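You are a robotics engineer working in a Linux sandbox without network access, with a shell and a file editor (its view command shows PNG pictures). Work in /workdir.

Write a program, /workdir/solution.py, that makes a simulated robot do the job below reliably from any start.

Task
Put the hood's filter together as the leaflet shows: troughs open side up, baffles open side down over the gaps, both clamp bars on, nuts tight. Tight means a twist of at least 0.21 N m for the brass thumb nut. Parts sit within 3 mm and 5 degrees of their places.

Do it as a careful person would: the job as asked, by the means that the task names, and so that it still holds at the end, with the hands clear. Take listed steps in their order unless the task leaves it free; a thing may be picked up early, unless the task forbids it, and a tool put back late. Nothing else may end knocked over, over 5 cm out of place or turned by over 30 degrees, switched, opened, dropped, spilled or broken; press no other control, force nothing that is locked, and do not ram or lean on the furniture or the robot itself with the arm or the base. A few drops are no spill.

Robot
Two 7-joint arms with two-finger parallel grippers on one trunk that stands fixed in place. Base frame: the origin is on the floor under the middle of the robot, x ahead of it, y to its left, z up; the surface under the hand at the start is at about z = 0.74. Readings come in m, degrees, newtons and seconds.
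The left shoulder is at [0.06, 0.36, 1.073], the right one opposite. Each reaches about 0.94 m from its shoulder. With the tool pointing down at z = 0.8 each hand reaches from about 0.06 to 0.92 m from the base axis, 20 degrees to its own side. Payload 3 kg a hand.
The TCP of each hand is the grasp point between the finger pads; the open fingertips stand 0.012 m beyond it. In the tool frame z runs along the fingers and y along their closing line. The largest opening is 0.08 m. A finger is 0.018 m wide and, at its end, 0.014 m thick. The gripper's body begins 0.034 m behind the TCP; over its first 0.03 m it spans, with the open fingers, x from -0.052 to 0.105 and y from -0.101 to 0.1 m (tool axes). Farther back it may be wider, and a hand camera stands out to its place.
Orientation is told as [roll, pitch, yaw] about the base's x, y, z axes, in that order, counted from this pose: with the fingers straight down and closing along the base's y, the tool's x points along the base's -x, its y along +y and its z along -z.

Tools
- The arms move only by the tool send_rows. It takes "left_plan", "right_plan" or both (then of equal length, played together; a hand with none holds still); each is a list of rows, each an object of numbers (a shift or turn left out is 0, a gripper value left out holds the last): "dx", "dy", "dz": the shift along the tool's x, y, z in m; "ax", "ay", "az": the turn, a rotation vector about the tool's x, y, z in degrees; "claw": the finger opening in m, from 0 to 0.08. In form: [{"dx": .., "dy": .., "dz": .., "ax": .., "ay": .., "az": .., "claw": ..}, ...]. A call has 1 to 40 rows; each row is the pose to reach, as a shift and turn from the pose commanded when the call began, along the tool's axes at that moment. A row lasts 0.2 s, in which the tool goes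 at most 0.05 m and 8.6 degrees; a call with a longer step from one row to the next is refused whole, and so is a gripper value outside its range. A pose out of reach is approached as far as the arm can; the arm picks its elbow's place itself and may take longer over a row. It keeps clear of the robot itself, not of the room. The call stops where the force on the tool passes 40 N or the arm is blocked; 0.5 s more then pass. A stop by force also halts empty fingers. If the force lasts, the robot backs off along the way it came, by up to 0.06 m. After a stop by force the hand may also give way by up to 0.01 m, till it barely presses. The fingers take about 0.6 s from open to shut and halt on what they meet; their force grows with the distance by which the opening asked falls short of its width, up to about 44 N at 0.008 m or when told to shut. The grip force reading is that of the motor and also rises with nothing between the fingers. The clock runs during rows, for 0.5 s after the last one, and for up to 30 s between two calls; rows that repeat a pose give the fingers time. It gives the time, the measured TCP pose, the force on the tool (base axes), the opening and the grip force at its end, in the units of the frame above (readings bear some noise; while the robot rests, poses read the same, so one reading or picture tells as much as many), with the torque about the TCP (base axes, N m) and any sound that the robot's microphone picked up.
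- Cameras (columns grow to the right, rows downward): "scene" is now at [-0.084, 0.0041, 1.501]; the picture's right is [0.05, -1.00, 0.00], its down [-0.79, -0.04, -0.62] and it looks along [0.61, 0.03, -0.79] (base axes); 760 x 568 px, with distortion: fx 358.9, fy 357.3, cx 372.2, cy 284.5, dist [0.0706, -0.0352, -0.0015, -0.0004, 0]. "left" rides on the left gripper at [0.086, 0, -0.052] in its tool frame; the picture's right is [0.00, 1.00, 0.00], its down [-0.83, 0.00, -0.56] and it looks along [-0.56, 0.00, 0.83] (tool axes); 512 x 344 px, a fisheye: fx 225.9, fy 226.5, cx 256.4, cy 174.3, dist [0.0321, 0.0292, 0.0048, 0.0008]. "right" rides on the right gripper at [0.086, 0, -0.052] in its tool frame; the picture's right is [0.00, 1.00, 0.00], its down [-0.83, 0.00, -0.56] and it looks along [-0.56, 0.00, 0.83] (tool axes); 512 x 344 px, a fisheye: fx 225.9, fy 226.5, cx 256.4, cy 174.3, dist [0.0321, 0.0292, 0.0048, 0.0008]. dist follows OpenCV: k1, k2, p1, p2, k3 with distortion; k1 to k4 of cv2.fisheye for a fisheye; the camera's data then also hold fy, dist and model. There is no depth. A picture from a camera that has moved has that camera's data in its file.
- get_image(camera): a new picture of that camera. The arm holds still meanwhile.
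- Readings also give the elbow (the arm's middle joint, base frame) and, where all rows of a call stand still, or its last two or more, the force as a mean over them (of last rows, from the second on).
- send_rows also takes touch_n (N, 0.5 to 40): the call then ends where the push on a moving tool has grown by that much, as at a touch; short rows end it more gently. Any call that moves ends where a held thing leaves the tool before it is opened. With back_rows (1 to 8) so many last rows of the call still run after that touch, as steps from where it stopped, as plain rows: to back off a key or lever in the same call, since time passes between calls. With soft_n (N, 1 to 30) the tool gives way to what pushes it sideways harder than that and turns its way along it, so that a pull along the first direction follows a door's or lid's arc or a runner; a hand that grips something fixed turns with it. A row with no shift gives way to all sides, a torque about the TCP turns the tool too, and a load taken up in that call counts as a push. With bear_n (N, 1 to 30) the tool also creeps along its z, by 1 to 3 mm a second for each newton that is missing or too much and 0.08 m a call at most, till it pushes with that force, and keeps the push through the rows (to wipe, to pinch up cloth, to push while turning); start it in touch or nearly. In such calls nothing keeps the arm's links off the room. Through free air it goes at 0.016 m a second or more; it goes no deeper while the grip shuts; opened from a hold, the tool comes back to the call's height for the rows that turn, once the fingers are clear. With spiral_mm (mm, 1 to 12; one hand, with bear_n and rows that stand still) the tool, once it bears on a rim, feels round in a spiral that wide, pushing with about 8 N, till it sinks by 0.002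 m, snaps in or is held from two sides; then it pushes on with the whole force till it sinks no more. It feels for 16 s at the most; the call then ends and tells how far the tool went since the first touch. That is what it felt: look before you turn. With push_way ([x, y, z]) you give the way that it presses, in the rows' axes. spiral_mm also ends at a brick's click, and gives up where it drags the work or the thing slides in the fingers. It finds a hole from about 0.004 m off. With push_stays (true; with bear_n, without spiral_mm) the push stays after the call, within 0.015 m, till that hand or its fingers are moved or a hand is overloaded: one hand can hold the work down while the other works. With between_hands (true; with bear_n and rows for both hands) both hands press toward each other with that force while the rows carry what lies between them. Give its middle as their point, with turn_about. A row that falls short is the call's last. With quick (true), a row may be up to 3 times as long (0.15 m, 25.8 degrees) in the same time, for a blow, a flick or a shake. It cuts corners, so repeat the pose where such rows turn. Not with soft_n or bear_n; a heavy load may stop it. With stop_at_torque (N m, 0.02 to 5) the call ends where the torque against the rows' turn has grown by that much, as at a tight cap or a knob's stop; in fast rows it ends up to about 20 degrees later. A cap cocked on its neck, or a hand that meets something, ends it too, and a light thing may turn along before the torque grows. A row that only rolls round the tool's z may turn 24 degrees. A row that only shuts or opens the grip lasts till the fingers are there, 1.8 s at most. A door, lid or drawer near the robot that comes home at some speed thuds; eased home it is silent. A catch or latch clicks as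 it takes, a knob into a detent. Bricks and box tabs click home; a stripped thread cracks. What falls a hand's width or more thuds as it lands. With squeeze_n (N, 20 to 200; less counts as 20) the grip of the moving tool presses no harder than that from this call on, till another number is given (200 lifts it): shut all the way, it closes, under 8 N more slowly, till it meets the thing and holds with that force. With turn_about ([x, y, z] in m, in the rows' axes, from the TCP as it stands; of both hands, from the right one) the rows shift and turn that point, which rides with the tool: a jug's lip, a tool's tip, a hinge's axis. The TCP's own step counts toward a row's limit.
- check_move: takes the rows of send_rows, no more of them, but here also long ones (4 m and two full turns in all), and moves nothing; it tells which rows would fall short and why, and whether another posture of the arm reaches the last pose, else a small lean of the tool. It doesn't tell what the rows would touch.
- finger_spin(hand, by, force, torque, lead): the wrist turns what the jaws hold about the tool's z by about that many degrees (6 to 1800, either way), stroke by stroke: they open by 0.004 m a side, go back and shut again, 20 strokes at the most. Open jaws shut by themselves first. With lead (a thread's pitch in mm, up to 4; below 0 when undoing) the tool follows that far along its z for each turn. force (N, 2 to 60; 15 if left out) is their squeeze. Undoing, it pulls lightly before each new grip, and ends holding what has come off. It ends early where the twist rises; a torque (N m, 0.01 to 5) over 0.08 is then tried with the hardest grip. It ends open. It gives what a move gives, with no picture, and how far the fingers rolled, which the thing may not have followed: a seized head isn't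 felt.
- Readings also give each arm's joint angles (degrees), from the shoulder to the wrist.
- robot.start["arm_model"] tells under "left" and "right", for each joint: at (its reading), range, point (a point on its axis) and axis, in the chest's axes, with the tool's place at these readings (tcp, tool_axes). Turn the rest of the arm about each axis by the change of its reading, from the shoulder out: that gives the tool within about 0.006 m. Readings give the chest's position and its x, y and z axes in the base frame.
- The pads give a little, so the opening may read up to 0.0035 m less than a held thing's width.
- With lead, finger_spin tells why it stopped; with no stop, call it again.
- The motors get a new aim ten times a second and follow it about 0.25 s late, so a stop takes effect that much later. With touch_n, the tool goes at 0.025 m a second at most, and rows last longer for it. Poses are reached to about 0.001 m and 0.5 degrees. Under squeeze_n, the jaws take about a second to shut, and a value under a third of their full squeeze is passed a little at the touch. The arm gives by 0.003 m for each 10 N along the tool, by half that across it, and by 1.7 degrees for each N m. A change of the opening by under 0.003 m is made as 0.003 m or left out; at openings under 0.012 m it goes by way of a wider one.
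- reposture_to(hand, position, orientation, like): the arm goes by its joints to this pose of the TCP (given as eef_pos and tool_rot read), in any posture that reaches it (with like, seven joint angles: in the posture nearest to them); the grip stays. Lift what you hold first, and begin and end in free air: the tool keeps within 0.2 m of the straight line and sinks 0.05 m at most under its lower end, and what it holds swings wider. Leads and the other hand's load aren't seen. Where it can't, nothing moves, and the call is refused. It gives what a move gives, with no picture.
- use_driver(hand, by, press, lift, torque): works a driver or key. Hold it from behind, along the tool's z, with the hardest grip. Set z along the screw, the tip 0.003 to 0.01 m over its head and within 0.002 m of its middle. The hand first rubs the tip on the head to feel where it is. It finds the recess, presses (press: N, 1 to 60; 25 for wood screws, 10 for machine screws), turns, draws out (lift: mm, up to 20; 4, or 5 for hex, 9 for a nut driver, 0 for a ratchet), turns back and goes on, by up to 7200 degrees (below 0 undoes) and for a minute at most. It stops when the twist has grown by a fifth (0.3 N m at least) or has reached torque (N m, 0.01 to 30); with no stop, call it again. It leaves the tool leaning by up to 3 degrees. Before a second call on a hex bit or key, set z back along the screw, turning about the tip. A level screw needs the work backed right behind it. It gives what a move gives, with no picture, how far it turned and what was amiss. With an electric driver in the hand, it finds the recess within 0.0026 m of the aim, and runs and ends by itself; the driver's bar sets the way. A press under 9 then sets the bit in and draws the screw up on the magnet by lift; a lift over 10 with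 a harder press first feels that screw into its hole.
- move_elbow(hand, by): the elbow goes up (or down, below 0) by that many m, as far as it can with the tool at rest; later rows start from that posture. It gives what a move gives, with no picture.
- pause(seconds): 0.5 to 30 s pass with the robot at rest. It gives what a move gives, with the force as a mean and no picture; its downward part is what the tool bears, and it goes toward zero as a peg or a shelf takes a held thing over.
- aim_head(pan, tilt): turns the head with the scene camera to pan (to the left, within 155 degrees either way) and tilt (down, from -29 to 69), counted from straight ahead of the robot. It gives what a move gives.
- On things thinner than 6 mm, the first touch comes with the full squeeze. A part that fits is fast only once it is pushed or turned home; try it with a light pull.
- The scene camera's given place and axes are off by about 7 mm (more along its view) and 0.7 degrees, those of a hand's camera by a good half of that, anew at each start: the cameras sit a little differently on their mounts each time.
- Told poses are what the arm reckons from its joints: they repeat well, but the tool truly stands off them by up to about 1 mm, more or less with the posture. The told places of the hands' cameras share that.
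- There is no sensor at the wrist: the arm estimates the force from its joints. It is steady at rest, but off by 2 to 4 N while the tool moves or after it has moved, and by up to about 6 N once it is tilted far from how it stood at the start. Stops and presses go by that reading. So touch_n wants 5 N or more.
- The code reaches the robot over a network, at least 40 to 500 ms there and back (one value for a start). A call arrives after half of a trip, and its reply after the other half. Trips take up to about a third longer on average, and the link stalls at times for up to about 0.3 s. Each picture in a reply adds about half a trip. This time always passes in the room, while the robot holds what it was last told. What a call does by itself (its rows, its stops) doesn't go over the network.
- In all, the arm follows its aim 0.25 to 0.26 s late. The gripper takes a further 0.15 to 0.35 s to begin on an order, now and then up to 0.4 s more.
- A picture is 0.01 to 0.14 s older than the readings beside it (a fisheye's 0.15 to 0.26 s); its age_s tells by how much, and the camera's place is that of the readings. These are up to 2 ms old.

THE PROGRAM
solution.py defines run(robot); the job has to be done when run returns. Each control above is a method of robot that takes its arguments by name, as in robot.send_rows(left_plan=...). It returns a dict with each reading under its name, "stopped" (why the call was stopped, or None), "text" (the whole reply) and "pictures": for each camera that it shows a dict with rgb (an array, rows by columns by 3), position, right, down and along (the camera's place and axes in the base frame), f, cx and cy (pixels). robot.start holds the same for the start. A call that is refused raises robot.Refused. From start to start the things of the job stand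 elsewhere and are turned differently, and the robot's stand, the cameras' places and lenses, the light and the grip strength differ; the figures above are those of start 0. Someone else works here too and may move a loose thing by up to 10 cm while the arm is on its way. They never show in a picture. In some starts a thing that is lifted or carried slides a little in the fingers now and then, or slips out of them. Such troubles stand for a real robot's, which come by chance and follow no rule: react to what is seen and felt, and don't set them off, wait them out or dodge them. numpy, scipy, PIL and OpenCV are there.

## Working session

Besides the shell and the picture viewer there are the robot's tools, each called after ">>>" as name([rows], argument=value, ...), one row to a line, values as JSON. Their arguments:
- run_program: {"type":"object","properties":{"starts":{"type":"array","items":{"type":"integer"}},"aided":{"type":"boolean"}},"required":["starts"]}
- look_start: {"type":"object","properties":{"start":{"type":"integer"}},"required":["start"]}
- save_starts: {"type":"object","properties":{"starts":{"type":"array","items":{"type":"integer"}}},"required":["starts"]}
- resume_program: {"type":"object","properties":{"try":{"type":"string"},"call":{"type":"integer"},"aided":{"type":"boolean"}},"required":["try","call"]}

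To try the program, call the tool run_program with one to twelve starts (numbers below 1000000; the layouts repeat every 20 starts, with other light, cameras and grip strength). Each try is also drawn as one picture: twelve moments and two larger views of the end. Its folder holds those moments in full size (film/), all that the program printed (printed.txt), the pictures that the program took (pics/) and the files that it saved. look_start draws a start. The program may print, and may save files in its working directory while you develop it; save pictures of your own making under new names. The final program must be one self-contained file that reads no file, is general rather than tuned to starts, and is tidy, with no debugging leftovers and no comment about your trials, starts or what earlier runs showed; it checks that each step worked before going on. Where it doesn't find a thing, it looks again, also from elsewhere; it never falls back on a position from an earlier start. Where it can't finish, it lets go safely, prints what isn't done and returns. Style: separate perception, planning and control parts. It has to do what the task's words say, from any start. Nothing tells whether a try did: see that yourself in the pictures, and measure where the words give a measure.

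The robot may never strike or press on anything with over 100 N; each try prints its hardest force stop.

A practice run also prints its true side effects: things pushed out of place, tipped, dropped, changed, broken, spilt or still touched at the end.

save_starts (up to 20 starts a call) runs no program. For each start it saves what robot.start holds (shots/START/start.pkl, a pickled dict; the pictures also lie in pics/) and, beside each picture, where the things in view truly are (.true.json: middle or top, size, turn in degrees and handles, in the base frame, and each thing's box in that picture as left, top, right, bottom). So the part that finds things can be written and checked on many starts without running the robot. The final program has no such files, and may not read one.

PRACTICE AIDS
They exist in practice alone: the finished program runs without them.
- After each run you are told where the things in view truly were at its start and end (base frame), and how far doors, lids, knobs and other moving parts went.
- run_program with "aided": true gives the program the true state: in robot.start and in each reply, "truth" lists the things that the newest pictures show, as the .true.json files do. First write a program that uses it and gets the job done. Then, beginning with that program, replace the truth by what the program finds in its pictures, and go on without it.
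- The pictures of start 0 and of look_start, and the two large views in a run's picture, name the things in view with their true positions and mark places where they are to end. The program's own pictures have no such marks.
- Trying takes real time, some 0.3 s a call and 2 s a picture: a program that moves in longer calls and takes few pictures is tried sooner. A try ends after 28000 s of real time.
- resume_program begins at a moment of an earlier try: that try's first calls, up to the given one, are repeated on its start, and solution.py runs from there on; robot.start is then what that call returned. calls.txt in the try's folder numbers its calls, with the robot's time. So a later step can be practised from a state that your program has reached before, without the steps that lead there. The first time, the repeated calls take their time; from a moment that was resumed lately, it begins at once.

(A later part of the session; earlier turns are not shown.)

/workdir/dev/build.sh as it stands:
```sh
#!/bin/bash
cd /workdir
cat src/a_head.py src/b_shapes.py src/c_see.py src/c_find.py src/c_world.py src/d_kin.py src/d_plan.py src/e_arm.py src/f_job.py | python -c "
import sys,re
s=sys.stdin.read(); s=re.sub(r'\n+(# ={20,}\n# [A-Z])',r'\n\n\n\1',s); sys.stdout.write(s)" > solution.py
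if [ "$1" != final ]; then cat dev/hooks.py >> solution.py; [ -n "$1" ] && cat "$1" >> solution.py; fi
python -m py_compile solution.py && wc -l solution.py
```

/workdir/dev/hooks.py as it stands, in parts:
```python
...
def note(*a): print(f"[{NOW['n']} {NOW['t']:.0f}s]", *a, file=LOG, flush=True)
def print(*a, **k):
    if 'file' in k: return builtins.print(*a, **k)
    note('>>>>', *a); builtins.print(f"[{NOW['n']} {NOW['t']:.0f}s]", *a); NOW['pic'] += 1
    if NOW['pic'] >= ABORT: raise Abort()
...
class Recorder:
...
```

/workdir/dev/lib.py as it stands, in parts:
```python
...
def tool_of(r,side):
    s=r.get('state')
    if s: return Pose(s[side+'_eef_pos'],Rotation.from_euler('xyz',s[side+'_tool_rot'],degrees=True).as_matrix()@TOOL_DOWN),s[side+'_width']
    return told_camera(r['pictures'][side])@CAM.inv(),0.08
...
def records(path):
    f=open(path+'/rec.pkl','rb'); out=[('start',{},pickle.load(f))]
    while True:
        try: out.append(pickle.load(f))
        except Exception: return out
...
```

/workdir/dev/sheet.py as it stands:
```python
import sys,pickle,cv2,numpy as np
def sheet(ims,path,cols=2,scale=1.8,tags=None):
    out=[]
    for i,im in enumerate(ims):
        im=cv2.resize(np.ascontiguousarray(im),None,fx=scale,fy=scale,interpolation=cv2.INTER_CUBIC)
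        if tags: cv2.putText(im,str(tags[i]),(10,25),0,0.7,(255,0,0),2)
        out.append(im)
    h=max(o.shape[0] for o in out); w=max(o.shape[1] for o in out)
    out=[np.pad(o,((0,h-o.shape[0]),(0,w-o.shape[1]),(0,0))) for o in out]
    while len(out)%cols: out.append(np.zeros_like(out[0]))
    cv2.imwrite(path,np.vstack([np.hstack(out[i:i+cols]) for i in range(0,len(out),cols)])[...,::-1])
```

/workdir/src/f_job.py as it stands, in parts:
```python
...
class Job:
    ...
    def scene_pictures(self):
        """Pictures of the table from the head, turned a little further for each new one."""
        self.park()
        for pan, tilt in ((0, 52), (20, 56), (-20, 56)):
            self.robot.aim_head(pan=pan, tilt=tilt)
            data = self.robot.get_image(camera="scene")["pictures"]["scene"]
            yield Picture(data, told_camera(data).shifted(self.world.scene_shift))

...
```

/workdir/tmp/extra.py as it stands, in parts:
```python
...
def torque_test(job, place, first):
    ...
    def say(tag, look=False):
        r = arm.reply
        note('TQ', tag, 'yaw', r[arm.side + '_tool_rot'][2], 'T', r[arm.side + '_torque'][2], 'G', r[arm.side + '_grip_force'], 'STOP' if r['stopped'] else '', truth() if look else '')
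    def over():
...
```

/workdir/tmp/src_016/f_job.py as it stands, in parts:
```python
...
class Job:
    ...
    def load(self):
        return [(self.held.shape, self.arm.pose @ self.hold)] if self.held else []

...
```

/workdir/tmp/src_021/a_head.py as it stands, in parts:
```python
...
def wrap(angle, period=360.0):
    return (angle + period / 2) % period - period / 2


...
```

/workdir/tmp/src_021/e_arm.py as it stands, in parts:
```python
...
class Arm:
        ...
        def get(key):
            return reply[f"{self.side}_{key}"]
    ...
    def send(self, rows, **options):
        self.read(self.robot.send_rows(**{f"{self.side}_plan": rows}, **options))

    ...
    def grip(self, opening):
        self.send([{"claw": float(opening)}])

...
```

View /workdir/tmp/a.png

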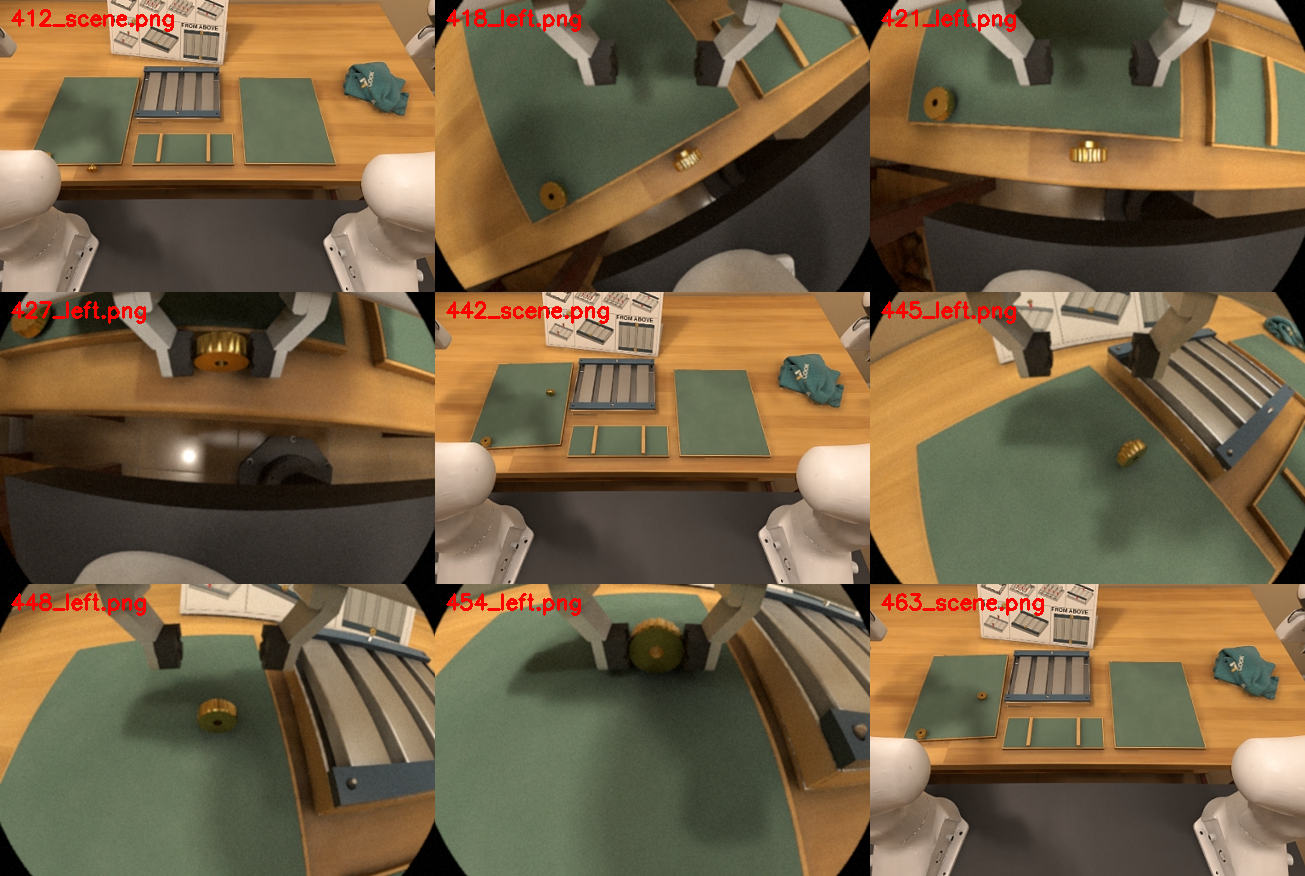

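```bash
cd /workdir && cat > dev/measure.py <<'E'
import sys,numpy as np
# line: start, frame x y yaw | troughs | baffles | bars | nuts as x y z [yaw] in mm
for line in sys.stdin:
    g=line.split('|'); s,fx,fy,fyaw=map(float,g[0].split())
    a=np.radians(fyaw+90); R=np.array([[np.cos(a),-np.sin(a)],[np.sin(a),np.cos(a)]]); out=[]; wy=0
    for txt,seats,z,y0 in zip(g[1:],([(0,-60),(0,0),(0,60)],[(0,y) for y in(-90,-30,30,90)],[(-94,0),(94,0)],[(-94,0),(94,0)]),(751,758,770,781),(0,0,0,None)):
        used=set(); w=0
        for p in txt.split(','):
            v=list(map(float,p.split())); q=R.T@(np.array(v[:2])-(fx,fy)); d=[np.hypot(np.linalg.norm(q-t),v[2]-z) for t in seats]; used.add(int(np.argmin(d))); w=max(w,min(d))
            if y0 is not None: wy=max(wy,abs((v[3]-fyaw+90)%180-90))
        out.append(f'{w:.1f}'+('' if len(used)==len(seats) else ' MISSING'))
    print(int(s),'worst mm (troughs, baffles, bars, nuts):',*out,' worst turn',wy)
E
python dev/measure.py <<'E'
103 647 93 -89|646 153 751 91,647 92 751 91,648 33 751 91|649 2 758 91,646 123 758 -89,645 183 758 91,647 63 758 -89|740 95 770 -89,554 91 770 -89|740 95 781,553 91 781
104 614 -11 -86|611 49 751 94,615 -11 751 94,620 -71 751 94|622 -101 758 -86,613 19 758 -86,608 79 758 -86,617 -40 758 94|708 -4 770 -86,522 -18 770 -86|521 -18 781,708 -4 781
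105 625 89 -94|630 149 751 86,625 89 751 86,621 29 751 86|623 60 758 -94,632 179 758 -94,628 120 758 -94,618 -1 758 85|532 97 770 -94,718 82 770 -94|718 82 781,531 96 781
106 588 101 -85|583 161 751 95,589 101 751 95,594 41 751 95|596 11 758 -85,586 131 758 -85,580 191 758 -85,590 72 758 95|681 110 770 95,495 92 770 -85|681 110 781,495 93 781
109 534 78 -91|535 78 751 -90,536 139 751 89,534 18 751 89|535 108 758 -91,536 169 758 -91,534 48 758 -91,534 -12 758 89|628 77 770 -91,441 79 770 -91|441 79 781,628 77 781
110 487 39 -92|485 -22 751 88,490 99 751 88,488 39 751 -92|492 129 758 -92,489 69 758 88,487 9 758 -92,484 -52 758 -92|581 35 770 -93,394 43 770 -92|581 35 781,394 43 781
113 492 42 -99|502 101 751 81,483 -18 751 81,492 42 751 81|487 12 758 81,507 131 758 -99,497 71 758 -99,478 -48 758 81|584 26 770 -99,400 56 770 -99|399 56 781,584 27 781
114 502 114 -94|503 114 751 86,499 54 751 -94,507 174 751 -94|509 204 758 86,505 145 758 -94,501 85 758 -94,497 24 758 86|596 109 770 86,410 121 770 -94|409 121 781,596 108 781
116 634 37 -90|635 97 751 90,634 37 751 90,634 -24 751 90|634 -53 758 90,635 127 758 -90,635 67 758 -90,635 7 758 -90|728 36 770 -90,541 37 770 -90|541 37 781,728 36 781
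117 479 80 -93|482 141 751 -93,477 20 751 87,480 80 751 -93|476 -9 758 -93,484 170 758 -93,481 111 758 -93,478 51 758 87|573 77 770 87,386 85 770 -93|386 85 781,573 76 781
118 525 -17 -90|526 43 751 89,525 -78 751 89,526 -18 751 90|526 73 758 -90,526 13 758 -90,525 -47 758 -90,525 -108 758 90|432 -17 770 -90,619 -19 770 -91|431 -17 781,618 -18 781
119 533 -14 -95|539 46 751 85,529 -73 751 85,534 -14 751 85|526 -103 758 -95,542 77 758 -95,537 16 758 -95,532 -43 758 -95|441 -6 770 -95,627 -22 770 -95|440 -5 781,627 -22 781
E
for s in 103 104 105 106 109 110 113 114 116 117 118 119; do echo $s $(awk '/finger_spin/{ if(n&&$1-l>25){printf "%d | ",n;n=0}; n++; l=$1} END{print n}' runs/021_start$s/calls.txt); done | tr '\n' ';'
```

```text
103 worst mm (troughs, baffles, bars, nuts): 1.0 1.1 1.0 1.0  worst turn 0
104 worst mm (troughs, baffles, bars, nuts): 1.8 1.7 1.8 0.9  worst turn 0
105 worst mm (troughs, baffles, bars, nuts): 0.8 1.4 1.6 0.9  worst turn 1.0
106 worst mm (troughs, baffles, bars, nuts): 1.0 1.1 1.0 1.0  worst turn 0
109 worst mm (troughs, baffles, bars, nuts): 1.4 1.6 1.2 1.2  worst turn 1.0
110 worst mm (troughs, baffles, bars, nuts): 1.0 1.9 1.2 1.2  worst turn 1.0
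113 worst mm (troughs, baffles, bars, nuts): 0.8 1.1 1.5 0.9  worst turn 0
114 worst mm (troughs, baffles, bars, nuts): 1.2 1.4 1.8 0.9  worst turn 0
116 worst mm (troughs, baffles, bars, nuts): 1.0 1.0 1.0 1.0  worst turn 0
117 worst mm (troughs, baffles, bars, nuts): 1.1 1.9 1.9 0.9  worst turn 0
118 worst mm (troughs, baffles, bars, nuts): 1.4 1.0 2.0 1.4  worst turn 1.0
119 worst mm (troughs, baffles, bars, nuts): 1.5 1.8 1.7 1.0  worst turn 0
103 3 | 3;104 3 | 3;105 3 | 5;106 3 | 3;109 6 | 6;110 5 | 5;113 4 | 4;114 4 | 3;116 3 | 3;117 3 | 3;118 3 | 3;119 7 | 7;
```

```bash
cd /workdir && cat > dev/t60.py <<'E'
from lib import *
for d in sys.argv[1:]:
    f=open(d+'/rec.pkl','rb'); pickle.load(f); seq=[]; last=None; cur=None; grip=[]
    def rel(truth,pos):
        fr=[t for t in truth if t['name'].endswith('frame')]; n=[t for t in truth if t['name'].endswith('nut') and np.linalg.norm(np.array(t['centre'])[:2]-pos[:2])<.02]
        return (n[0]['yaw']-fr[0]['yaw']) if fr and n else None
    out=''; wait=False
    while True:
        try: name,k,r=pickle.load(f)
        except Exception: break
        if r=='refused': continue
        if name=='get_image':
            if wait and k['camera']!='scene':
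                a=rel(r['truth'],cur)
                if a is not None: out+=f'={-wrap(a-a0):.0f} '; wait=False
            last=r['truth']
        elif name=='finger_spin':
            pos=np.array(r[k['hand']+'_eef_pos'])
            if cur is None or np.linalg.norm(pos-cur)>.05: a0=rel(last,pos); out+=' || '
            cur=pos; wait=True; out+=f"{k['torque']}{'T' if r['stopped'] else ''}"
        elif name=='send_rows':
            for s in('left','right'):
                if r[s+'_grip_force']>5 and .02<r[s+'_width']<.03: grip.append(r[s+'_grip_force'])
    print(d[5:],f'G{np.median(grip):.0f}',out[:200].replace('0.','.'))
E
python dev/t60.py runs/020_start{40,41,42,47,48,50,51,52,53,55,56} runs/018_start{25,31}
```

```text
020_start40 G43  || .42=-2 .42=-9 .42T=70  || .42=1 .42=-0 .42T=68 
020_start41 G36  || .42=3 .42=7 .42T=33  || .42=-1 .42=-1 .42T=28 
020_start42 G41  || .42=-0 .42=1 .42T=65 .42T=66  || .42=-0 .42=1 .42T=31 
020_start47 G23  || .42=-5 .42=-5 .42=33 .42=34 .33=36 .26T=36  || .42=-2 .42=-2 .42=32 .42=33 .33=34 .26T=35 
020_start48 G39  || .42=-1 .42=-8 .42T=68  || .42=1 .42=2 .42T=73 
020_start50 G44  || .42=-6 .42=-5 .42T=76  || .42=-0 .42=-0 .42T=66 
020_start51 G43  || .42=-1 .42=-1 .42T=58  || .42=-0 .42=-0 .42T=66 
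020_start52 G21  || .42=-0 .42=1 .42=32 .42=34 .33T=35  || .42=1 .42=1 .42=34 .42=36 .33=37 .26T=37 
020_start53 G41  || .42=-1 .42=-1 .42T=67  || .42=-0 .42=-0 .42T=65 
020_start55 G28  || .42=-2 .42=-1 .42=24 .42=24 .33T=25  || .42=-1 .42=-1 .42=28 .42=30 .33T=31 
020_start56 G22  || .42=1 .42=3 .42=50 .42=51 .33=53 .26T=53  || .42=-0 .42=1 .42=79 .42=81 .33=82 .26T=83 
018_start25 G31  || .42=-0 .42=-0 .42T=51  || .42=-0 .42=1 .42T=66 
018_start31 G26  || .42=-5 .42=-5 .42=66 .42=69 .33T=71  || .42=1 .42=3 .42T=66 
```

```bash
cd /workdir && cat > dev/x_batch.py <<'E'
ABORT = 14
SEEN = {}
_getattr = Recorder.__getattr__
def watch(self, name):
    call = _getattr(self, name)
    def new(**k):
        r = call(**k)
        for t in r.get('truth', []) if name == 'get_image' else ():
            if t['name'].split()[-1] in ('board', 'leaflet', 't-shirt'):
                c = np.array(t['centre']); d = c - SEEN.setdefault(t['name'], c)
                if np.linalg.norm(d) > 0.003: note('MOVED', t['name'], (d * 1000).round().tolist()); SEEN[t['name']] = c
        return r
    return new
Recorder.__getattr__ = watch
E
dev/build.sh dev/x_batch.py
```

```text
2028 solution.py
```

>>> run_program(starts=[114,105,119,134,154,130,137,123,127,120], aided=true)

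```text
start 114: the program ran to its end; ended at 1344 s after 655 calls; force stops 0; side effects: none; picture: runs/022_start114/film.png
truly, at the start (base frame, m): filter frame middle [0.514, 0.104, 0.761], turned -90.0 degrees; short steel trough middle [0.535, 0.38, 0.759], turned -2.0 degrees; short steel trough middle [0.47, 0.348, 0.759], turned -1.0 degrees; short steel trough middle [0.393, 0.476, 0.759], turned -178.0 degrees; long steel baffle middle [0.533, -0.248, 0.76], turned -175.0 degrees; long steel baffle middle [0.458, -0.224, 0.76], turned 0.0 degrees; long steel baffle middle [0.382, -0.302, 0.76], turned -11.0 degrees; long steel baffle middle [0.304, -0.224, 0.76], turned -2.0 degrees; blue clamp bar middle [0.278, 0.08, 0.764], turned -90.0 degrees; blue clamp bar middle [0.334, 0.08, 0.764], turned -90.0 degrees; brass thumb nut middle [0.275, 0.455, 0.759], turned 44.0 degrees; brass thumb nut middle [0.245, 0.326, 0.753], turned 94.0 degrees; filter leaflet middle [0.773, 0.156, 0.873], turned -98.0 degrees; baffle board middle [0.42, -0.22, 0.746], turned -90.0 degrees; trough board middle [0.42, 0.38, 0.746], turned -90.0 degrees
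truly, at the end (base frame, m): filter frame middle [0.501, 0.11, 0.761], turned -94.0 degrees; short steel trough middle [0.505, 0.17, 0.751], turned 86.0 degrees; short steel trough middle [0.497, 0.05, 0.751], turned 86.0 degrees; short steel trough middle [0.501, 0.11, 0.751], turned -94.0 degrees; long steel baffle middle [0.507, 0.2, 0.758], turned 86.0 degrees; long steel baffle middle [0.503, 0.14, 0.758], turned -94.0 degrees; long steel baffle middle [0.499, 0.08, 0.758], turned -94.0 degrees; long steel baffle middle [0.495, 0.02, 0.758], turned 86.0 degrees; blue clamp bar middle [0.594, 0.104, 0.77], turned -94.0 degrees; blue clamp bar middle [0.408, 0.116, 0.77], turned -94.0 degrees; brass thumb nut middle [0.407, 0.116, 0.781], turned 3.0 degrees; brass thumb nut middle [0.594, 0.104, 0.781], turned 50.0 degrees; teal t-shirt middle [0.545, -0.548, 0.762], its own corners (two of the hem, then the upper outer ends) [[0.568, -0.599, 0.743], [0.539, -0.544, 0.742], [0.607, -0.516, 0.741], [0.43, -0.592, 0.741]], the middle of its top edge [0.51, -0.503, 0.742], 22% lying open; trough board middle [0.447, 0.382, 0.746], turned -87.0 degrees; baffle board middle [0.42, -0.22, 0.746], turned -90.0 degrees
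[116 202s] Trying again: the trough slipped out of the fingers.
[139 248s] Trying again: the trough slipped out of the fingers.
[454 748s] Trying again: the nut slipped out of the fingers.
[655 1344s] The filter is assembled.

start 105: the program ran to its end; ended at 1207 s after 530 calls; force stops 0; side effects: none; picture: runs/022_start105/film.png
truly, at the start (base frame, m): filter frame middle [0.659, 0.078, 0.761], turned -92.0 degrees; short steel trough middle [0.678, 0.375, 0.759], turned -6.0 degrees; short steel trough middle [0.601, 0.375, 0.759], turned -4.0 degrees; short steel trough middle [0.523, 0.375, 0.759], turned -2.0 degrees; long steel baffle middle [0.768, -0.26, 0.756], turned -36.0 degrees; long steel baffle middle [0.606, -0.221, 0.76], turned 4.0 degrees; long steel baffle middle [0.529, -0.222, 0.76], turned 3.0 degrees; long steel baffle middle [0.435, -0.23, 0.76], turned -176.0 degrees; blue clamp bar middle [0.428, 0.08, 0.764], turned -90.0 degrees; blue clamp bar middle [0.484, 0.08, 0.764], turned -90.0 degrees; brass thumb nut middle [0.473, 0.445, 0.759], turned -27.0 degrees; brass thumb nut middle [0.457, 0.304, 0.759], turned -130.0 degrees; trough board middle [0.563, 0.382, 0.746], turned -94.0 degrees; baffle board middle [0.568, -0.219, 0.746], turned -86.0 degrees; clamp bar board middle [0.456, 0.08, 0.75], turned -90.0 degrees; filter leaflet middle [0.9, 0.162, 0.873], turned -93.0 degrees
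truly, at the end (base frame, m): filter frame middle [0.623, 0.088, 0.761], turned -95.0 degrees; short steel trough middle [0.629, 0.148, 0.751], turned 85.0 degrees; short steel trough middle [0.623, 0.088, 0.751], turned 85.0 degrees; short steel trough middle [0.618, 0.028, 0.751], turned 85.0 degrees; long steel baffle middle [0.621, 0.058, 0.758], turned -95.0 degrees; long steel baffle middle [0.631, 0.177, 0.758], turned 85.0 degrees; long steel baffle middle [0.626, 0.118, 0.758], turned -95.0 degrees; long steel baffle middle [0.615, -0.002, 0.758], turned 85.0 degrees; blue clamp bar middle [0.53, 0.096, 0.77], turned -95.0 degrees; blue clamp bar middle [0.716, 0.079, 0.77], turned -95.0 degrees; brass thumb nut middle [0.53, 0.096, 0.781], turned -67.0 degrees; brass thumb nut middle [0.716, 0.079, 0.781], turned -173.0 degrees; trough board middle [0.563, 0.382, 0.746], turned -94.0 degrees; teal t-shirt middle [0.695, -0.548, 0.762], its own corners (two of the hem, then the upper outer ends) [[0.718, -0.599, 0.743], [0.689, -0.544, 0.742], [0.757, -0.516, 0.741], [0.58, -0.592, 0.741]], the middle of its top edge [0.66, -0.503, 0.742], 22% lying open; baffle board middle [0.568, -0.219, 0.746], turned -86.0 degrees
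[530 1207s] The filter is assembled.

start 119: the program ran to its end; ended at 1493 s after 618 calls; force stops 0; side effects: none; picture: runs/022_start119/film.png
truly, at the start (base frame, m): filter frame middle [0.542, -0.017, 0.761], turned -87.0 degrees; short steel trough middle [0.585, 0.28, 0.759], turned -2.0 degrees; short steel trough middle [0.508, 0.275, 0.759], turned 0.0 degrees; short steel trough middle [0.431, 0.27, 0.759], turned 2.0 degrees; long steel baffle middle [0.659, -0.335, 0.757], turned -134.0 degrees; long steel baffle middle [0.508, -0.324, 0.76], turned 0.0 degrees; long steel baffle middle [0.43, -0.359, 0.76], turned 11.0 degrees; long steel baffle middle [0.323, -0.3, 0.76], turned -176.0 degrees; blue clamp bar middle [0.327, -0.014, 0.764], turned -93.0 degrees; blue clamp bar middle [0.383, -0.016, 0.764], turned -93.0 degrees; brass thumb nut middle [0.349, 0.366, 0.759], turned -133.0 degrees; brass thumb nut middle [0.363, 0.253, 0.759], turned 33.0 degrees; baffle board middle [0.47, -0.32, 0.746], turned -90.0 degrees; trough board middle [0.47, 0.28, 0.746], turned -90.0 degrees; filter leaflet middle [0.8, 0.03, 0.873], turned -100.0 degrees
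truly, at the end (base frame, m): filter frame middle [0.53, -0.011, 0.761], turned -91.0 degrees; short steel trough middle [0.531, 0.049, 0.751], turned 89.0 degrees; short steel trough middle [0.53, -0.071, 0.751], turned 89.0 degrees; short steel trough middle [0.531, -0.011, 0.751], turned 89.0 degrees; long steel baffle middle [0.528, -0.101, 0.758], turned -91.0 degrees; long steel baffle middle [0.532, 0.079, 0.758], turned -91.0 degrees; long steel baffle middle [0.531, 0.019, 0.758], turned -91.0 degrees; long steel baffle middle [0.53, -0.041, 0.758], turned -91.0 degrees; blue clamp bar middle [0.437, -0.01, 0.77], turned -91.0 degrees; blue clamp bar middle [0.624, -0.013, 0.77], turned -91.0 degrees; brass thumb nut middle [0.437, -0.009, 0.781], turned -170.0 degrees; brass thumb nut middle [0.624, -0.013, 0.781], turned 2.0 degrees; teal t-shirt middle [0.595, -0.648, 0.762], its own corners (two of the hem, then the upper outer ends) [[0.618, -0.699, 0.743], [0.589, -0.644, 0.742], [0.657, -0.616, 0.741], [0.48, -0.692, 0.741]], the middle of its top edge [0.56, -0.603, 0.742], 22% lying open; baffle board middle [0.47, -0.32, 0.746], turned -90.0 degrees; trough board middle [0.47, 0.28, 0.746], turned -90.0 degrees
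[618 1493s] The filter is assembled.

start 134: the program ran to its end; ended at 1273 s after 602 calls; force stops 0; side effects: none; picture: runs/022_start134/film.png
truly, at the start (base frame, m): filter frame middle [0.514, 0.105, 0.761], turned -90.0 degrees; short steel trough middle [0.535, 0.38, 0.759], turned -2.0 degrees; short steel trough middle [0.47, 0.348, 0.759], turned -1.0 degrees; short steel trough middle [0.393, 0.476, 0.759], turned -178.0 degrees; long steel baffle middle [0.533, -0.248, 0.76], turned -175.0 degrees; long steel baffle middle [0.458, -0.224, 0.76], turned 0.0 degrees; long steel baffle middle [0.382, -0.302, 0.76], turned -11.0 degrees; long steel baffle middle [0.304, -0.224, 0.76], turned -2.0 degrees; blue clamp bar middle [0.278, 0.08, 0.764], turned -90.0 degrees; blue clamp bar middle [0.334, 0.08, 0.764], turned -90.0 degrees; brass thumb nut middle [0.275, 0.455, 0.759], turned 44.0 degrees; brass thumb nut middle [0.245, 0.327, 0.753], turned 94.0 degrees; trough board middle [0.42, 0.38, 0.746], turned -90.0 degrees; filter leaflet middle [0.773, 0.157, 0.873], turned -98.0 degrees; baffle board middle [0.42, -0.22, 0.746], turned -90.0 degrees; clamp bar board middle [0.306, 0.08, 0.75], turned -90.0 degrees
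truly, at the end (base frame, m): filter frame middle [0.503, 0.117, 0.761], turned -86.0 degrees; short steel trough middle [0.508, 0.056, 0.751], turned 94.0 degrees; short steel trough middle [0.503, 0.116, 0.751], turned 94.0 degrees; short steel trough middle [0.499, 0.177, 0.751], turned -86.0 degrees; long steel baffle middle [0.497, 0.206, 0.758], turned 94.0 degrees; long steel baffle middle [0.501, 0.147, 0.758], turned -86.0 degrees; long steel baffle middle [0.506, 0.087, 0.758], turned -86.0 degrees; long steel baffle middle [0.51, 0.027, 0.758], turned 94.0 degrees; blue clamp bar middle [0.597, 0.123, 0.771], turned -86.0 degrees; blue clamp bar middle [0.41, 0.109, 0.77], turned -86.0 degrees; brass thumb nut middle [0.409, 0.11, 0.781], turned 11.0 degrees; brass thumb nut middle [0.596, 0.123, 0.782], turned -158.0 degrees; teal t-shirt middle [0.546, -0.548, 0.762], its own corners (two of the hem, then the upper outer ends) [[0.569, -0.598, 0.743], [0.54, -0.544, 0.742], [0.607, -0.515, 0.741], [0.43, -0.592, 0.741]], the middle of its top edge [0.51, -0.502, 0.742], 22% lying open; trough board middle [0.419, 0.383, 0.746], turned -89.0 degrees; baffle board middle [0.42, -0.22, 0.746], turned -90.0 degrees
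[488 955s] Trying again: the fingers do not get down beside the nut.
[602 1273s] The filter is assembled.

start 154: the program ran to its end; ended at 1312 s after 638 calls; force stops 0; side effects: none; picture: runs/022_start154/film.png
truly, at the start (base frame, m): filter frame middle [0.514, 0.105, 0.761], turned -90.0 degrees; short steel trough middle [0.535, 0.38, 0.759], turned -2.0 degrees; short steel trough middle [0.47, 0.348, 0.759], turned -1.0 degrees; short steel trough middle [0.393, 0.476, 0.759], turned -178.0 degrees; long steel baffle middle [0.533, -0.248, 0.76], turned -175.0 degrees; long steel baffle middle [0.458, -0.224, 0.76], turned 0.0 degrees; long steel baffle middle [0.382, -0.302, 0.76], turned -11.0 degrees; long steel baffle middle [0.304, -0.224, 0.76], turned -2.0 degrees; blue clamp bar middle [0.278, 0.08, 0.764], turned -90.0 degrees; blue clamp bar middle [0.334, 0.08, 0.764], turned -90.0 degrees; brass thumb nut middle [0.275, 0.455, 0.759], turned 44.0 degrees; brass thumb nut middle [0.245, 0.327, 0.753], turned 94.0 degrees; baffle board middle [0.42, -0.22, 0.746], turned -90.0 degrees; trough board middle [0.42, 0.38, 0.746], turned -90.0 degrees; clamp bar board middle [0.306, 0.08, 0.75], turned -90.0 degrees; filter leaflet middle [0.773, 0.157, 0.873], turned -98.0 degrees
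truly, at the end (base frame, m): filter frame middle [0.502, 0.114, 0.761], turned -94.0 degrees; short steel trough middle [0.507, 0.174, 0.751], turned 86.0 degrees; short steel trough middle [0.499, 0.053, 0.751], turned 86.0 degrees; short steel trough middle [0.503, 0.114, 0.751], turned -94.0 degrees; long steel baffle middle [0.509, 0.204, 0.758], turned 86.0 degrees; long steel baffle middle [0.505, 0.144, 0.758], turned -94.0 degrees; long steel baffle middle [0.501, 0.084, 0.758], turned -94.0 degrees; long steel baffle middle [0.497, 0.024, 0.758], turned 86.0 degrees; blue clamp bar middle [0.596, 0.107, 0.77], turned 86.0 degrees; blue clamp bar middle [0.41, 0.12, 0.77], turned -94.0 degrees; brass thumb nut middle [0.409, 0.121, 0.781], turned 38.0 degrees; brass thumb nut middle [0.596, 0.107, 0.781], turned 78.0 degrees; teal t-shirt middle [0.546, -0.548, 0.762], its own corners (two of the hem, then the upper outer ends) [[0.569, -0.598, 0.743], [0.54, -0.544, 0.742], [0.607, -0.515, 0.741], [0.43, -0.592, 0.741]], the middle of its top edge [0.51, -0.502, 0.742], 22% lying open; trough board middle [0.42, 0.38, 0.746], turned -90.0 degrees; baffle board middle [0.42, -0.22, 0.746], turned -90.0 degrees
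[393 648s] Trying again: the fingers do not get down beside the nut.
[638 1312s] The filter is assembled.

start 130: the program ran to its end; ended at 1301 s after 582 calls; force stops 0; side effects: none; picture: runs/022_start130/film.png
truly, at the start (base frame, m): filter frame middle [0.508, 0.038, 0.761], turned -88.0 degrees; short steel trough middle [0.535, 0.33, 0.759], turned -2.0 degrees; short steel trough middle [0.47, 0.4, 0.759], turned -5.0 degrees; short steel trough middle [0.361, 0.329, 0.759], turned -153.0 degrees; long steel baffle middle [0.539, -0.238, 0.76], turned 12.0 degrees; long steel baffle middle [0.443, -0.306, 0.76], turned -169.0 degrees; long steel baffle middle [0.371, -0.285, 0.76], turned 4.0 degrees; long steel baffle middle [0.29, -0.276, 0.76], turned 174.0 degrees; blue clamp bar middle [0.275, 0.035, 0.764], turned -88.0 degrees; blue clamp bar middle [0.331, 0.037, 0.764], turned -88.0 degrees; brass thumb nut middle [0.267, 0.228, 0.759], turned 141.0 degrees; brass thumb nut middle [0.247, 0.383, 0.752], turned -37.0 degrees; baffle board middle [0.41, -0.282, 0.746], turned -85.0 degrees; trough board middle [0.42, 0.33, 0.746], turned -90.0 degrees; filter leaflet middle [0.76, 0.093, 0.873], turned -97.0 degrees; clamp bar board middle [0.303, 0.036, 0.75], turned -88.0 degrees
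truly, at the end (base frame, m): filter frame middle [0.494, 0.045, 0.761], turned -91.0 degrees; short steel trough middle [0.494, -0.015, 0.751], turned 89.0 degrees; short steel trough middle [0.495, 0.045, 0.751], turned 89.0 degrees; short steel trough middle [0.496, 0.105, 0.751], turned -92.0 degrees; long steel baffle middle [0.497, 0.135, 0.758], turned -91.0 degrees; long steel baffle middle [0.495, 0.075, 0.758], turned 88.0 degrees; long steel baffle middle [0.494, 0.015, 0.758], turned -92.0 degrees; long steel baffle middle [0.492, -0.045, 0.758], turned -92.0 degrees; blue clamp bar middle [0.588, 0.043, 0.77], turned -91.0 degrees; blue clamp bar middle [0.401, 0.047, 0.77], turned -91.0 degrees; brass thumb nut middle [0.588, 0.043, 0.781], turned 118.0 degrees; brass thumb nut middle [0.401, 0.047, 0.781], turned -68.0 degrees; teal t-shirt middle [0.546, -0.598, 0.762], its own corners (two of the hem, then the upper outer ends) [[0.569, -0.648, 0.743], [0.54, -0.594, 0.742], [0.607, -0.565, 0.741], [0.431, -0.642, 0.741]], the middle of its top edge [0.51, -0.552, 0.742], 22% lying open; trough board middle [0.42, 0.33, 0.746], turned -90.0 degrees; baffle board middle [0.41, -0.282, 0.746], turned -85.0 degrees
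[582 1301s] The filter is assembled.

start 137: the program ran to its end; ended at 1331 s after 585 calls; force stops 0; side effects: none; picture: runs/022_start137/film.png
truly, at the start (base frame, m): filter frame middle [0.492, 0.078, 0.761], turned -94.0 degrees; short steel trough middle [0.553, 0.361, 0.759], turned 155.0 degrees; short steel trough middle [0.455, 0.386, 0.759], turned -3.0 degrees; short steel trough middle [0.382, 0.448, 0.759], turned 170.0 degrees; long steel baffle middle [0.626, -0.237, 0.756], turned 41.0 degrees; long steel baffle middle [0.458, -0.224, 0.76], turned 0.0 degrees; long steel baffle middle [0.381, -0.22, 0.76], turned -1.0 degrees; long steel baffle middle [0.27, -0.201, 0.754], turned -1.0 degrees; blue clamp bar middle [0.278, 0.08, 0.764], turned -90.0 degrees; blue clamp bar middle [0.334, 0.08, 0.764], turned -90.0 degrees; brass thumb nut middle [0.254, 0.281, 0.759], turned 104.0 degrees; brass thumb nut middle [0.391, 0.258, 0.753], turned 173.0 degrees; filter leaflet middle [0.736, 0.099, 0.873], turned -88.0 degrees; trough board middle [0.418, 0.393, 0.746], turned -93.0 degrees; baffle board middle [0.42, -0.22, 0.746], turned -90.0 degrees; clamp bar board middle [0.306, 0.08, 0.75], turned -90.0 degrees
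truly, at the end (base frame, m): filter frame middle [0.477, 0.07, 0.761], turned -89.0 degrees; short steel trough middle [0.476, 0.13, 0.751], turned -89.0 degrees; short steel trough middle [0.478, 0.009, 0.751], turned 91.0 degrees; short steel trough middle [0.477, 0.069, 0.751], turned -89.0 degrees; long steel baffle middle [0.479, -0.02, 0.758], turned -89.0 degrees; long steel baffle middle [0.475, 0.159, 0.758], turned -89.0 degrees; long steel baffle middle [0.476, 0.1, 0.758], turned -89.0 degrees; long steel baffle middle [0.477, 0.04, 0.758], turned 91.0 degrees; blue clamp bar middle [0.57, 0.072, 0.77], turned 91.0 degrees; blue clamp bar middle [0.384, 0.068, 0.77], turned -89.0 degrees; brass thumb nut middle [0.383, 0.068, 0.781], turned 122.0 degrees; brass thumb nut middle [0.57, 0.072, 0.781], turned 141.0 degrees; teal t-shirt middle [0.545, -0.548, 0.762], its own corners (two of the hem, then the upper outer ends) [[0.568, -0.599, 0.743], [0.539, -0.544, 0.742], [0.607, -0.516, 0.741], [0.43, -0.592, 0.741]], the middle of its top edge [0.51, -0.503, 0.742], 22% lying open; trough board middle [0.418, 0.393, 0.746], turned -93.0 degrees; baffle board middle [0.42, -0.22, 0.746], turned -90.0 degrees
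[114 212s] Trying again: the trough slipped out of the fingers.
[585 1331s] The filter is assembled.

start 123: the program ran to its end; ended at 1396 s after 565 calls; force stops 0; side effects: none; picture: runs/022_start123/film.png
truly, at the start (base frame, m): filter frame middle [0.649, 0.087, 0.761], turned -87.0 degrees; short steel trough middle [0.685, 0.38, 0.759], turned -2.0 degrees; short steel trough middle [0.608, 0.375, 0.759], turned 0.0 degrees; short steel trough middle [0.531, 0.37, 0.759], turned 2.0 degrees; long steel baffle middle [0.69, -0.257, 0.76], turned -170.0 degrees; long steel baffle middle [0.605, -0.22, 0.76], turned -1.0 degrees; long steel baffle middle [0.528, -0.214, 0.76], turned -2.0 degrees; long steel baffle middle [0.44, -0.294, 0.76], turned 1.0 degrees; blue clamp bar middle [0.427, 0.081, 0.764], turned -93.0 degrees; blue clamp bar middle [0.483, 0.078, 0.764], turned -93.0 degrees; brass thumb nut middle [0.392, 0.374, 0.753], turned 82.0 degrees; brass thumb nut middle [0.398, 0.28, 0.753], turned 118.0 degrees; trough board middle [0.57, 0.38, 0.746], turned -90.0 degrees; baffle board middle [0.567, -0.215, 0.746], turned -91.0 degrees; clamp bar board middle [0.455, 0.08, 0.75], turned -93.0 degrees; filter leaflet middle [0.911, 0.043, 0.873], turned -91.0 degrees
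truly, at the end (base frame, m): filter frame middle [0.648, 0.097, 0.761], turned -87.0 degrees; short steel trough middle [0.646, 0.157, 0.751], turned 93.0 degrees; short steel trough middle [0.652, 0.037, 0.751], turned 92.0 degrees; short steel trough middle [0.649, 0.097, 0.751], turned 93.0 degrees; long steel baffle middle [0.65, 0.067, 0.758], turned 92.0 degrees; long steel baffle middle [0.645, 0.187, 0.758], turned -88.0 degrees; long steel baffle middle [0.647, 0.127, 0.758], turned -88.0 degrees; long steel baffle middle [0.652, 0.007, 0.758], turned -88.0 degrees; blue clamp bar middle [0.742, 0.101, 0.77], turned -88.0 degrees; blue clamp bar middle [0.555, 0.093, 0.77], turned -88.0 degrees; brass thumb nut middle [0.742, 0.101, 0.781], turned 10.0 degrees; brass thumb nut middle [0.555, 0.093, 0.781], turned 113.0 degrees; trough board middle [0.57, 0.38, 0.746], turned -90.0 degrees; teal t-shirt middle [0.695, -0.548, 0.762], its own corners (two of the hem, then the upper outer ends) [[0.718, -0.599, 0.743], [0.689, -0.544, 0.742], [0.757, -0.516, 0.741], [0.58, -0.592, 0.741]], the middle of its top edge [0.66, -0.503, 0.742], 22% lying open; baffle board middle [0.567, -0.215, 0.746], turned -91.0 degrees
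[565 1396s] The filter is assembled.

start 127: the program ran to its end; ended at 1602 s after 629 calls; force stops 0; side effects: none; picture: runs/022_start127/film.png
truly, at the start (base frame, m): filter frame middle [0.5, 0.026, 0.761], turned -88.0 degrees; short steel trough middle [0.511, 0.276, 0.759], turned -7.0 degrees; short steel trough middle [0.449, 0.338, 0.759], turned -2.0 degrees; short steel trough middle [0.323, 0.294, 0.759], turned -107.0 degrees; long steel baffle middle [0.56, -0.247, 0.76], turned 18.0 degrees; long steel baffle middle [0.458, -0.274, 0.76], turned 0.0 degrees; long steel baffle middle [0.377, -0.37, 0.76], turned -178.0 degrees; long steel baffle middle [0.304, -0.274, 0.76], turned -2.0 degrees; blue clamp bar middle [0.286, 0.022, 0.764], turned -88.0 degrees; blue clamp bar middle [0.342, 0.024, 0.764], turned -88.0 degrees; brass thumb nut middle [0.393, 0.462, 0.759], turned -37.0 degrees; brass thumb nut middle [0.251, 0.375, 0.759], turned 121.0 degrees; filter leaflet middle [0.762, 0.07, 0.873], turned -91.0 degrees; baffle board middle [0.42, -0.27, 0.746], turned -90.0 degrees; trough board middle [0.411, 0.345, 0.746], turned -92.0 degrees
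truly, at the end (base frame, m): filter frame middle [0.491, 0.026, 0.761], turned -90.0 degrees; short steel trough middle [0.491, 0.026, 0.751], turned 91.0 degrees; short steel trough middle [0.492, -0.034, 0.751], turned 91.0 degrees; short steel trough middle [0.49, 0.086, 0.751], turned 91.0 degrees; long steel baffle middle [0.491, 0.056, 0.758], turned -90.0 degrees; long steel baffle middle [0.491, 0.116, 0.758], turned -90.0 degrees; long steel baffle middle [0.491, -0.004, 0.758], turned 90.0 degrees; long steel baffle middle [0.492, -0.064, 0.758], turned 91.0 degrees; blue clamp bar middle [0.585, 0.027, 0.77], turned -90.0 degrees; blue clamp bar middle [0.398, 0.025, 0.77], turned -89.0 degrees; brass thumb nut middle [0.585, 0.027, 0.781], turned -42.0 degrees; brass thumb nut middle [0.398, 0.025, 0.781], turned 111.0 degrees; teal t-shirt middle [0.545, -0.598, 0.762], its own corners (two of the hem, then the upper outer ends) [[0.568, -0.649, 0.743], [0.539, -0.594, 0.742], [0.607, -0.566, 0.741], [0.43, -0.642, 0.741]], the middle of its top edge [0.51, -0.553, 0.742], 22% lying open; trough board middle [0.411, 0.345, 0.746], turned -92.0 degrees; baffle board middle [0.42, -0.27, 0.746], turned -90.0 degrees
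[158 328s] Trying again: the baffle slipped out of the fingers.
[629 1602s] The filter is assembled.

start 120: the program ran to its end; ended at 1493 s after 666 calls; force stops 0; side effects: none; picture: runs/022_start120/film.png
truly, at the start (base frame, m): filter frame middle [0.543, 0.028, 0.761], turned -85.0 degrees; short steel trough middle [0.576, 0.304, 0.759], turned -6.0 degrees; short steel trough middle [0.495, 0.332, 0.759], turned 2.0 degrees; short steel trough middle [0.418, 0.324, 0.759], turned 4.0 degrees; long steel baffle middle [0.652, -0.33, 0.757], turned -52.0 degrees; long steel baffle middle [0.499, -0.27, 0.76], turned 1.0 degrees; long steel baffle middle [0.422, -0.267, 0.76], turned 0.0 degrees; long steel baffle middle [0.35, -0.29, 0.76], turned -178.0 degrees; blue clamp bar middle [0.317, 0.032, 0.764], turned -85.0 degrees; blue clamp bar middle [0.372, 0.037, 0.764], turned -85.0 degrees; brass thumb nut middle [0.334, 0.448, 0.759], turned -118.0 degrees; brass thumb nut middle [0.342, 0.395, 0.759], turned -71.0 degrees; trough board middle [0.457, 0.335, 0.746], turned -88.0 degrees; filter leaflet middle [0.793, 0.013, 0.873], turned -96.0 degrees; baffle board middle [0.461, -0.266, 0.746], turned -89.0 degrees; clamp bar board middle [0.344, 0.035, 0.75], turned -85.0 degrees
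truly, at the end (base frame, m): filter frame middle [0.531, 0.03, 0.761], turned -88.0 degrees; short steel trough middle [0.53, 0.09, 0.751], turned 92.0 degrees; short steel trough middle [0.533, -0.029, 0.751], turned 92.0 degrees; short steel trough middle [0.532, 0.03, 0.751], turned 92.0 degrees; long steel baffle middle [0.531, 0.06, 0.758], turned -88.0 degrees; long steel baffle middle [0.529, 0.12, 0.758], turned -88.0 degrees; long steel baffle middle [0.532, 0.0, 0.758], turned -88.0 degrees; long steel baffle middle [0.534, -0.06, 0.758], turned -89.0 degrees; blue clamp bar middle [0.625, 0.032, 0.77], turned -89.0 degrees; blue clamp bar middle [0.438, 0.027, 0.77], turned -88.0 degrees; brass thumb nut middle [0.625, 0.033, 0.781], turned -118.0 degrees; brass thumb nut middle [0.438, 0.028, 0.781], turned -57.0 degrees; teal t-shirt middle [0.595, -0.598, 0.762], its own corners (two of the hem, then the upper outer ends) [[0.618, -0.649, 0.743], [0.589, -0.594, 0.742], [0.657, -0.566, 0.741], [0.48, -0.642, 0.741]], the middle of its top edge [0.56, -0.553, 0.742], 22% lying open; trough board middle [0.457, 0.335, 0.746], turned -88.0 degrees; baffle board middle [0.461, -0.266, 0.746], turned -89.0 degrees
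[488 998s] Trying again: the nut is not in good reach of the left hand.
[510 1052s] Trying again: the fingers do not get down beside the nut.
[554 1121s] Trying again: the nut slipped out of the fingers.
[666 1492s] The filter is assembled.
```

```bash
cd /workdir && ls runs | tail -30 && grep -n MOVED runs/022_*/log.txt | head -30; cat dev/lg.sh; wc -l src/*
```

```text
020_start47
020_start48
020_start50
020_start51
020_start52
020_start53
020_start55
020_start56
021_start103
021_start104
021_start105
021_start106
021_start109
021_start110
021_start113
021_start114
021_start116
021_start117
021_start118
021_start119
022_start105
022_start114
022_start119
022_start120
022_start123
022_start127
022_start130
022_start134
022_start137
022_start154
runs/022_start114/log.txt:226:[437 718s] MOVED trough board [27.0, 2.0, 0.0]
runs/022_start134/log.txt:214:[460 905s] MOVED trough board [-1.0, 3.0, 0.0]
#!/bin/bash
# usage: lg.sh run from to [exclude regex]
awk -v a=${2:-0} -v b=${3:-99999} '{n=substr($1,2)+0; if(n>=a&&n<=b) print}' /workdir/runs/$1/log.txt | grep -v "${4:-zzzz}" | sed 's/locate_held/held/; s/locate_part/loc/; s/track_frame True/fr/; s/plan_pick/plan/; s/ [0-9]*s\]/]/; s/\b0\.\([0-9]\)/.\1/g' | cut -c1-${W:-190}
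  102 src/a_head.py
  185 src/b_shapes.py
  176 src/c_find.py
  285 src/c_see.py
  237 src/c_world.py
  159 src/d_kin.py
  182 src/d_plan.py
  127 src/e_arm.py
  459 src/f_job.py
 1912 total
```

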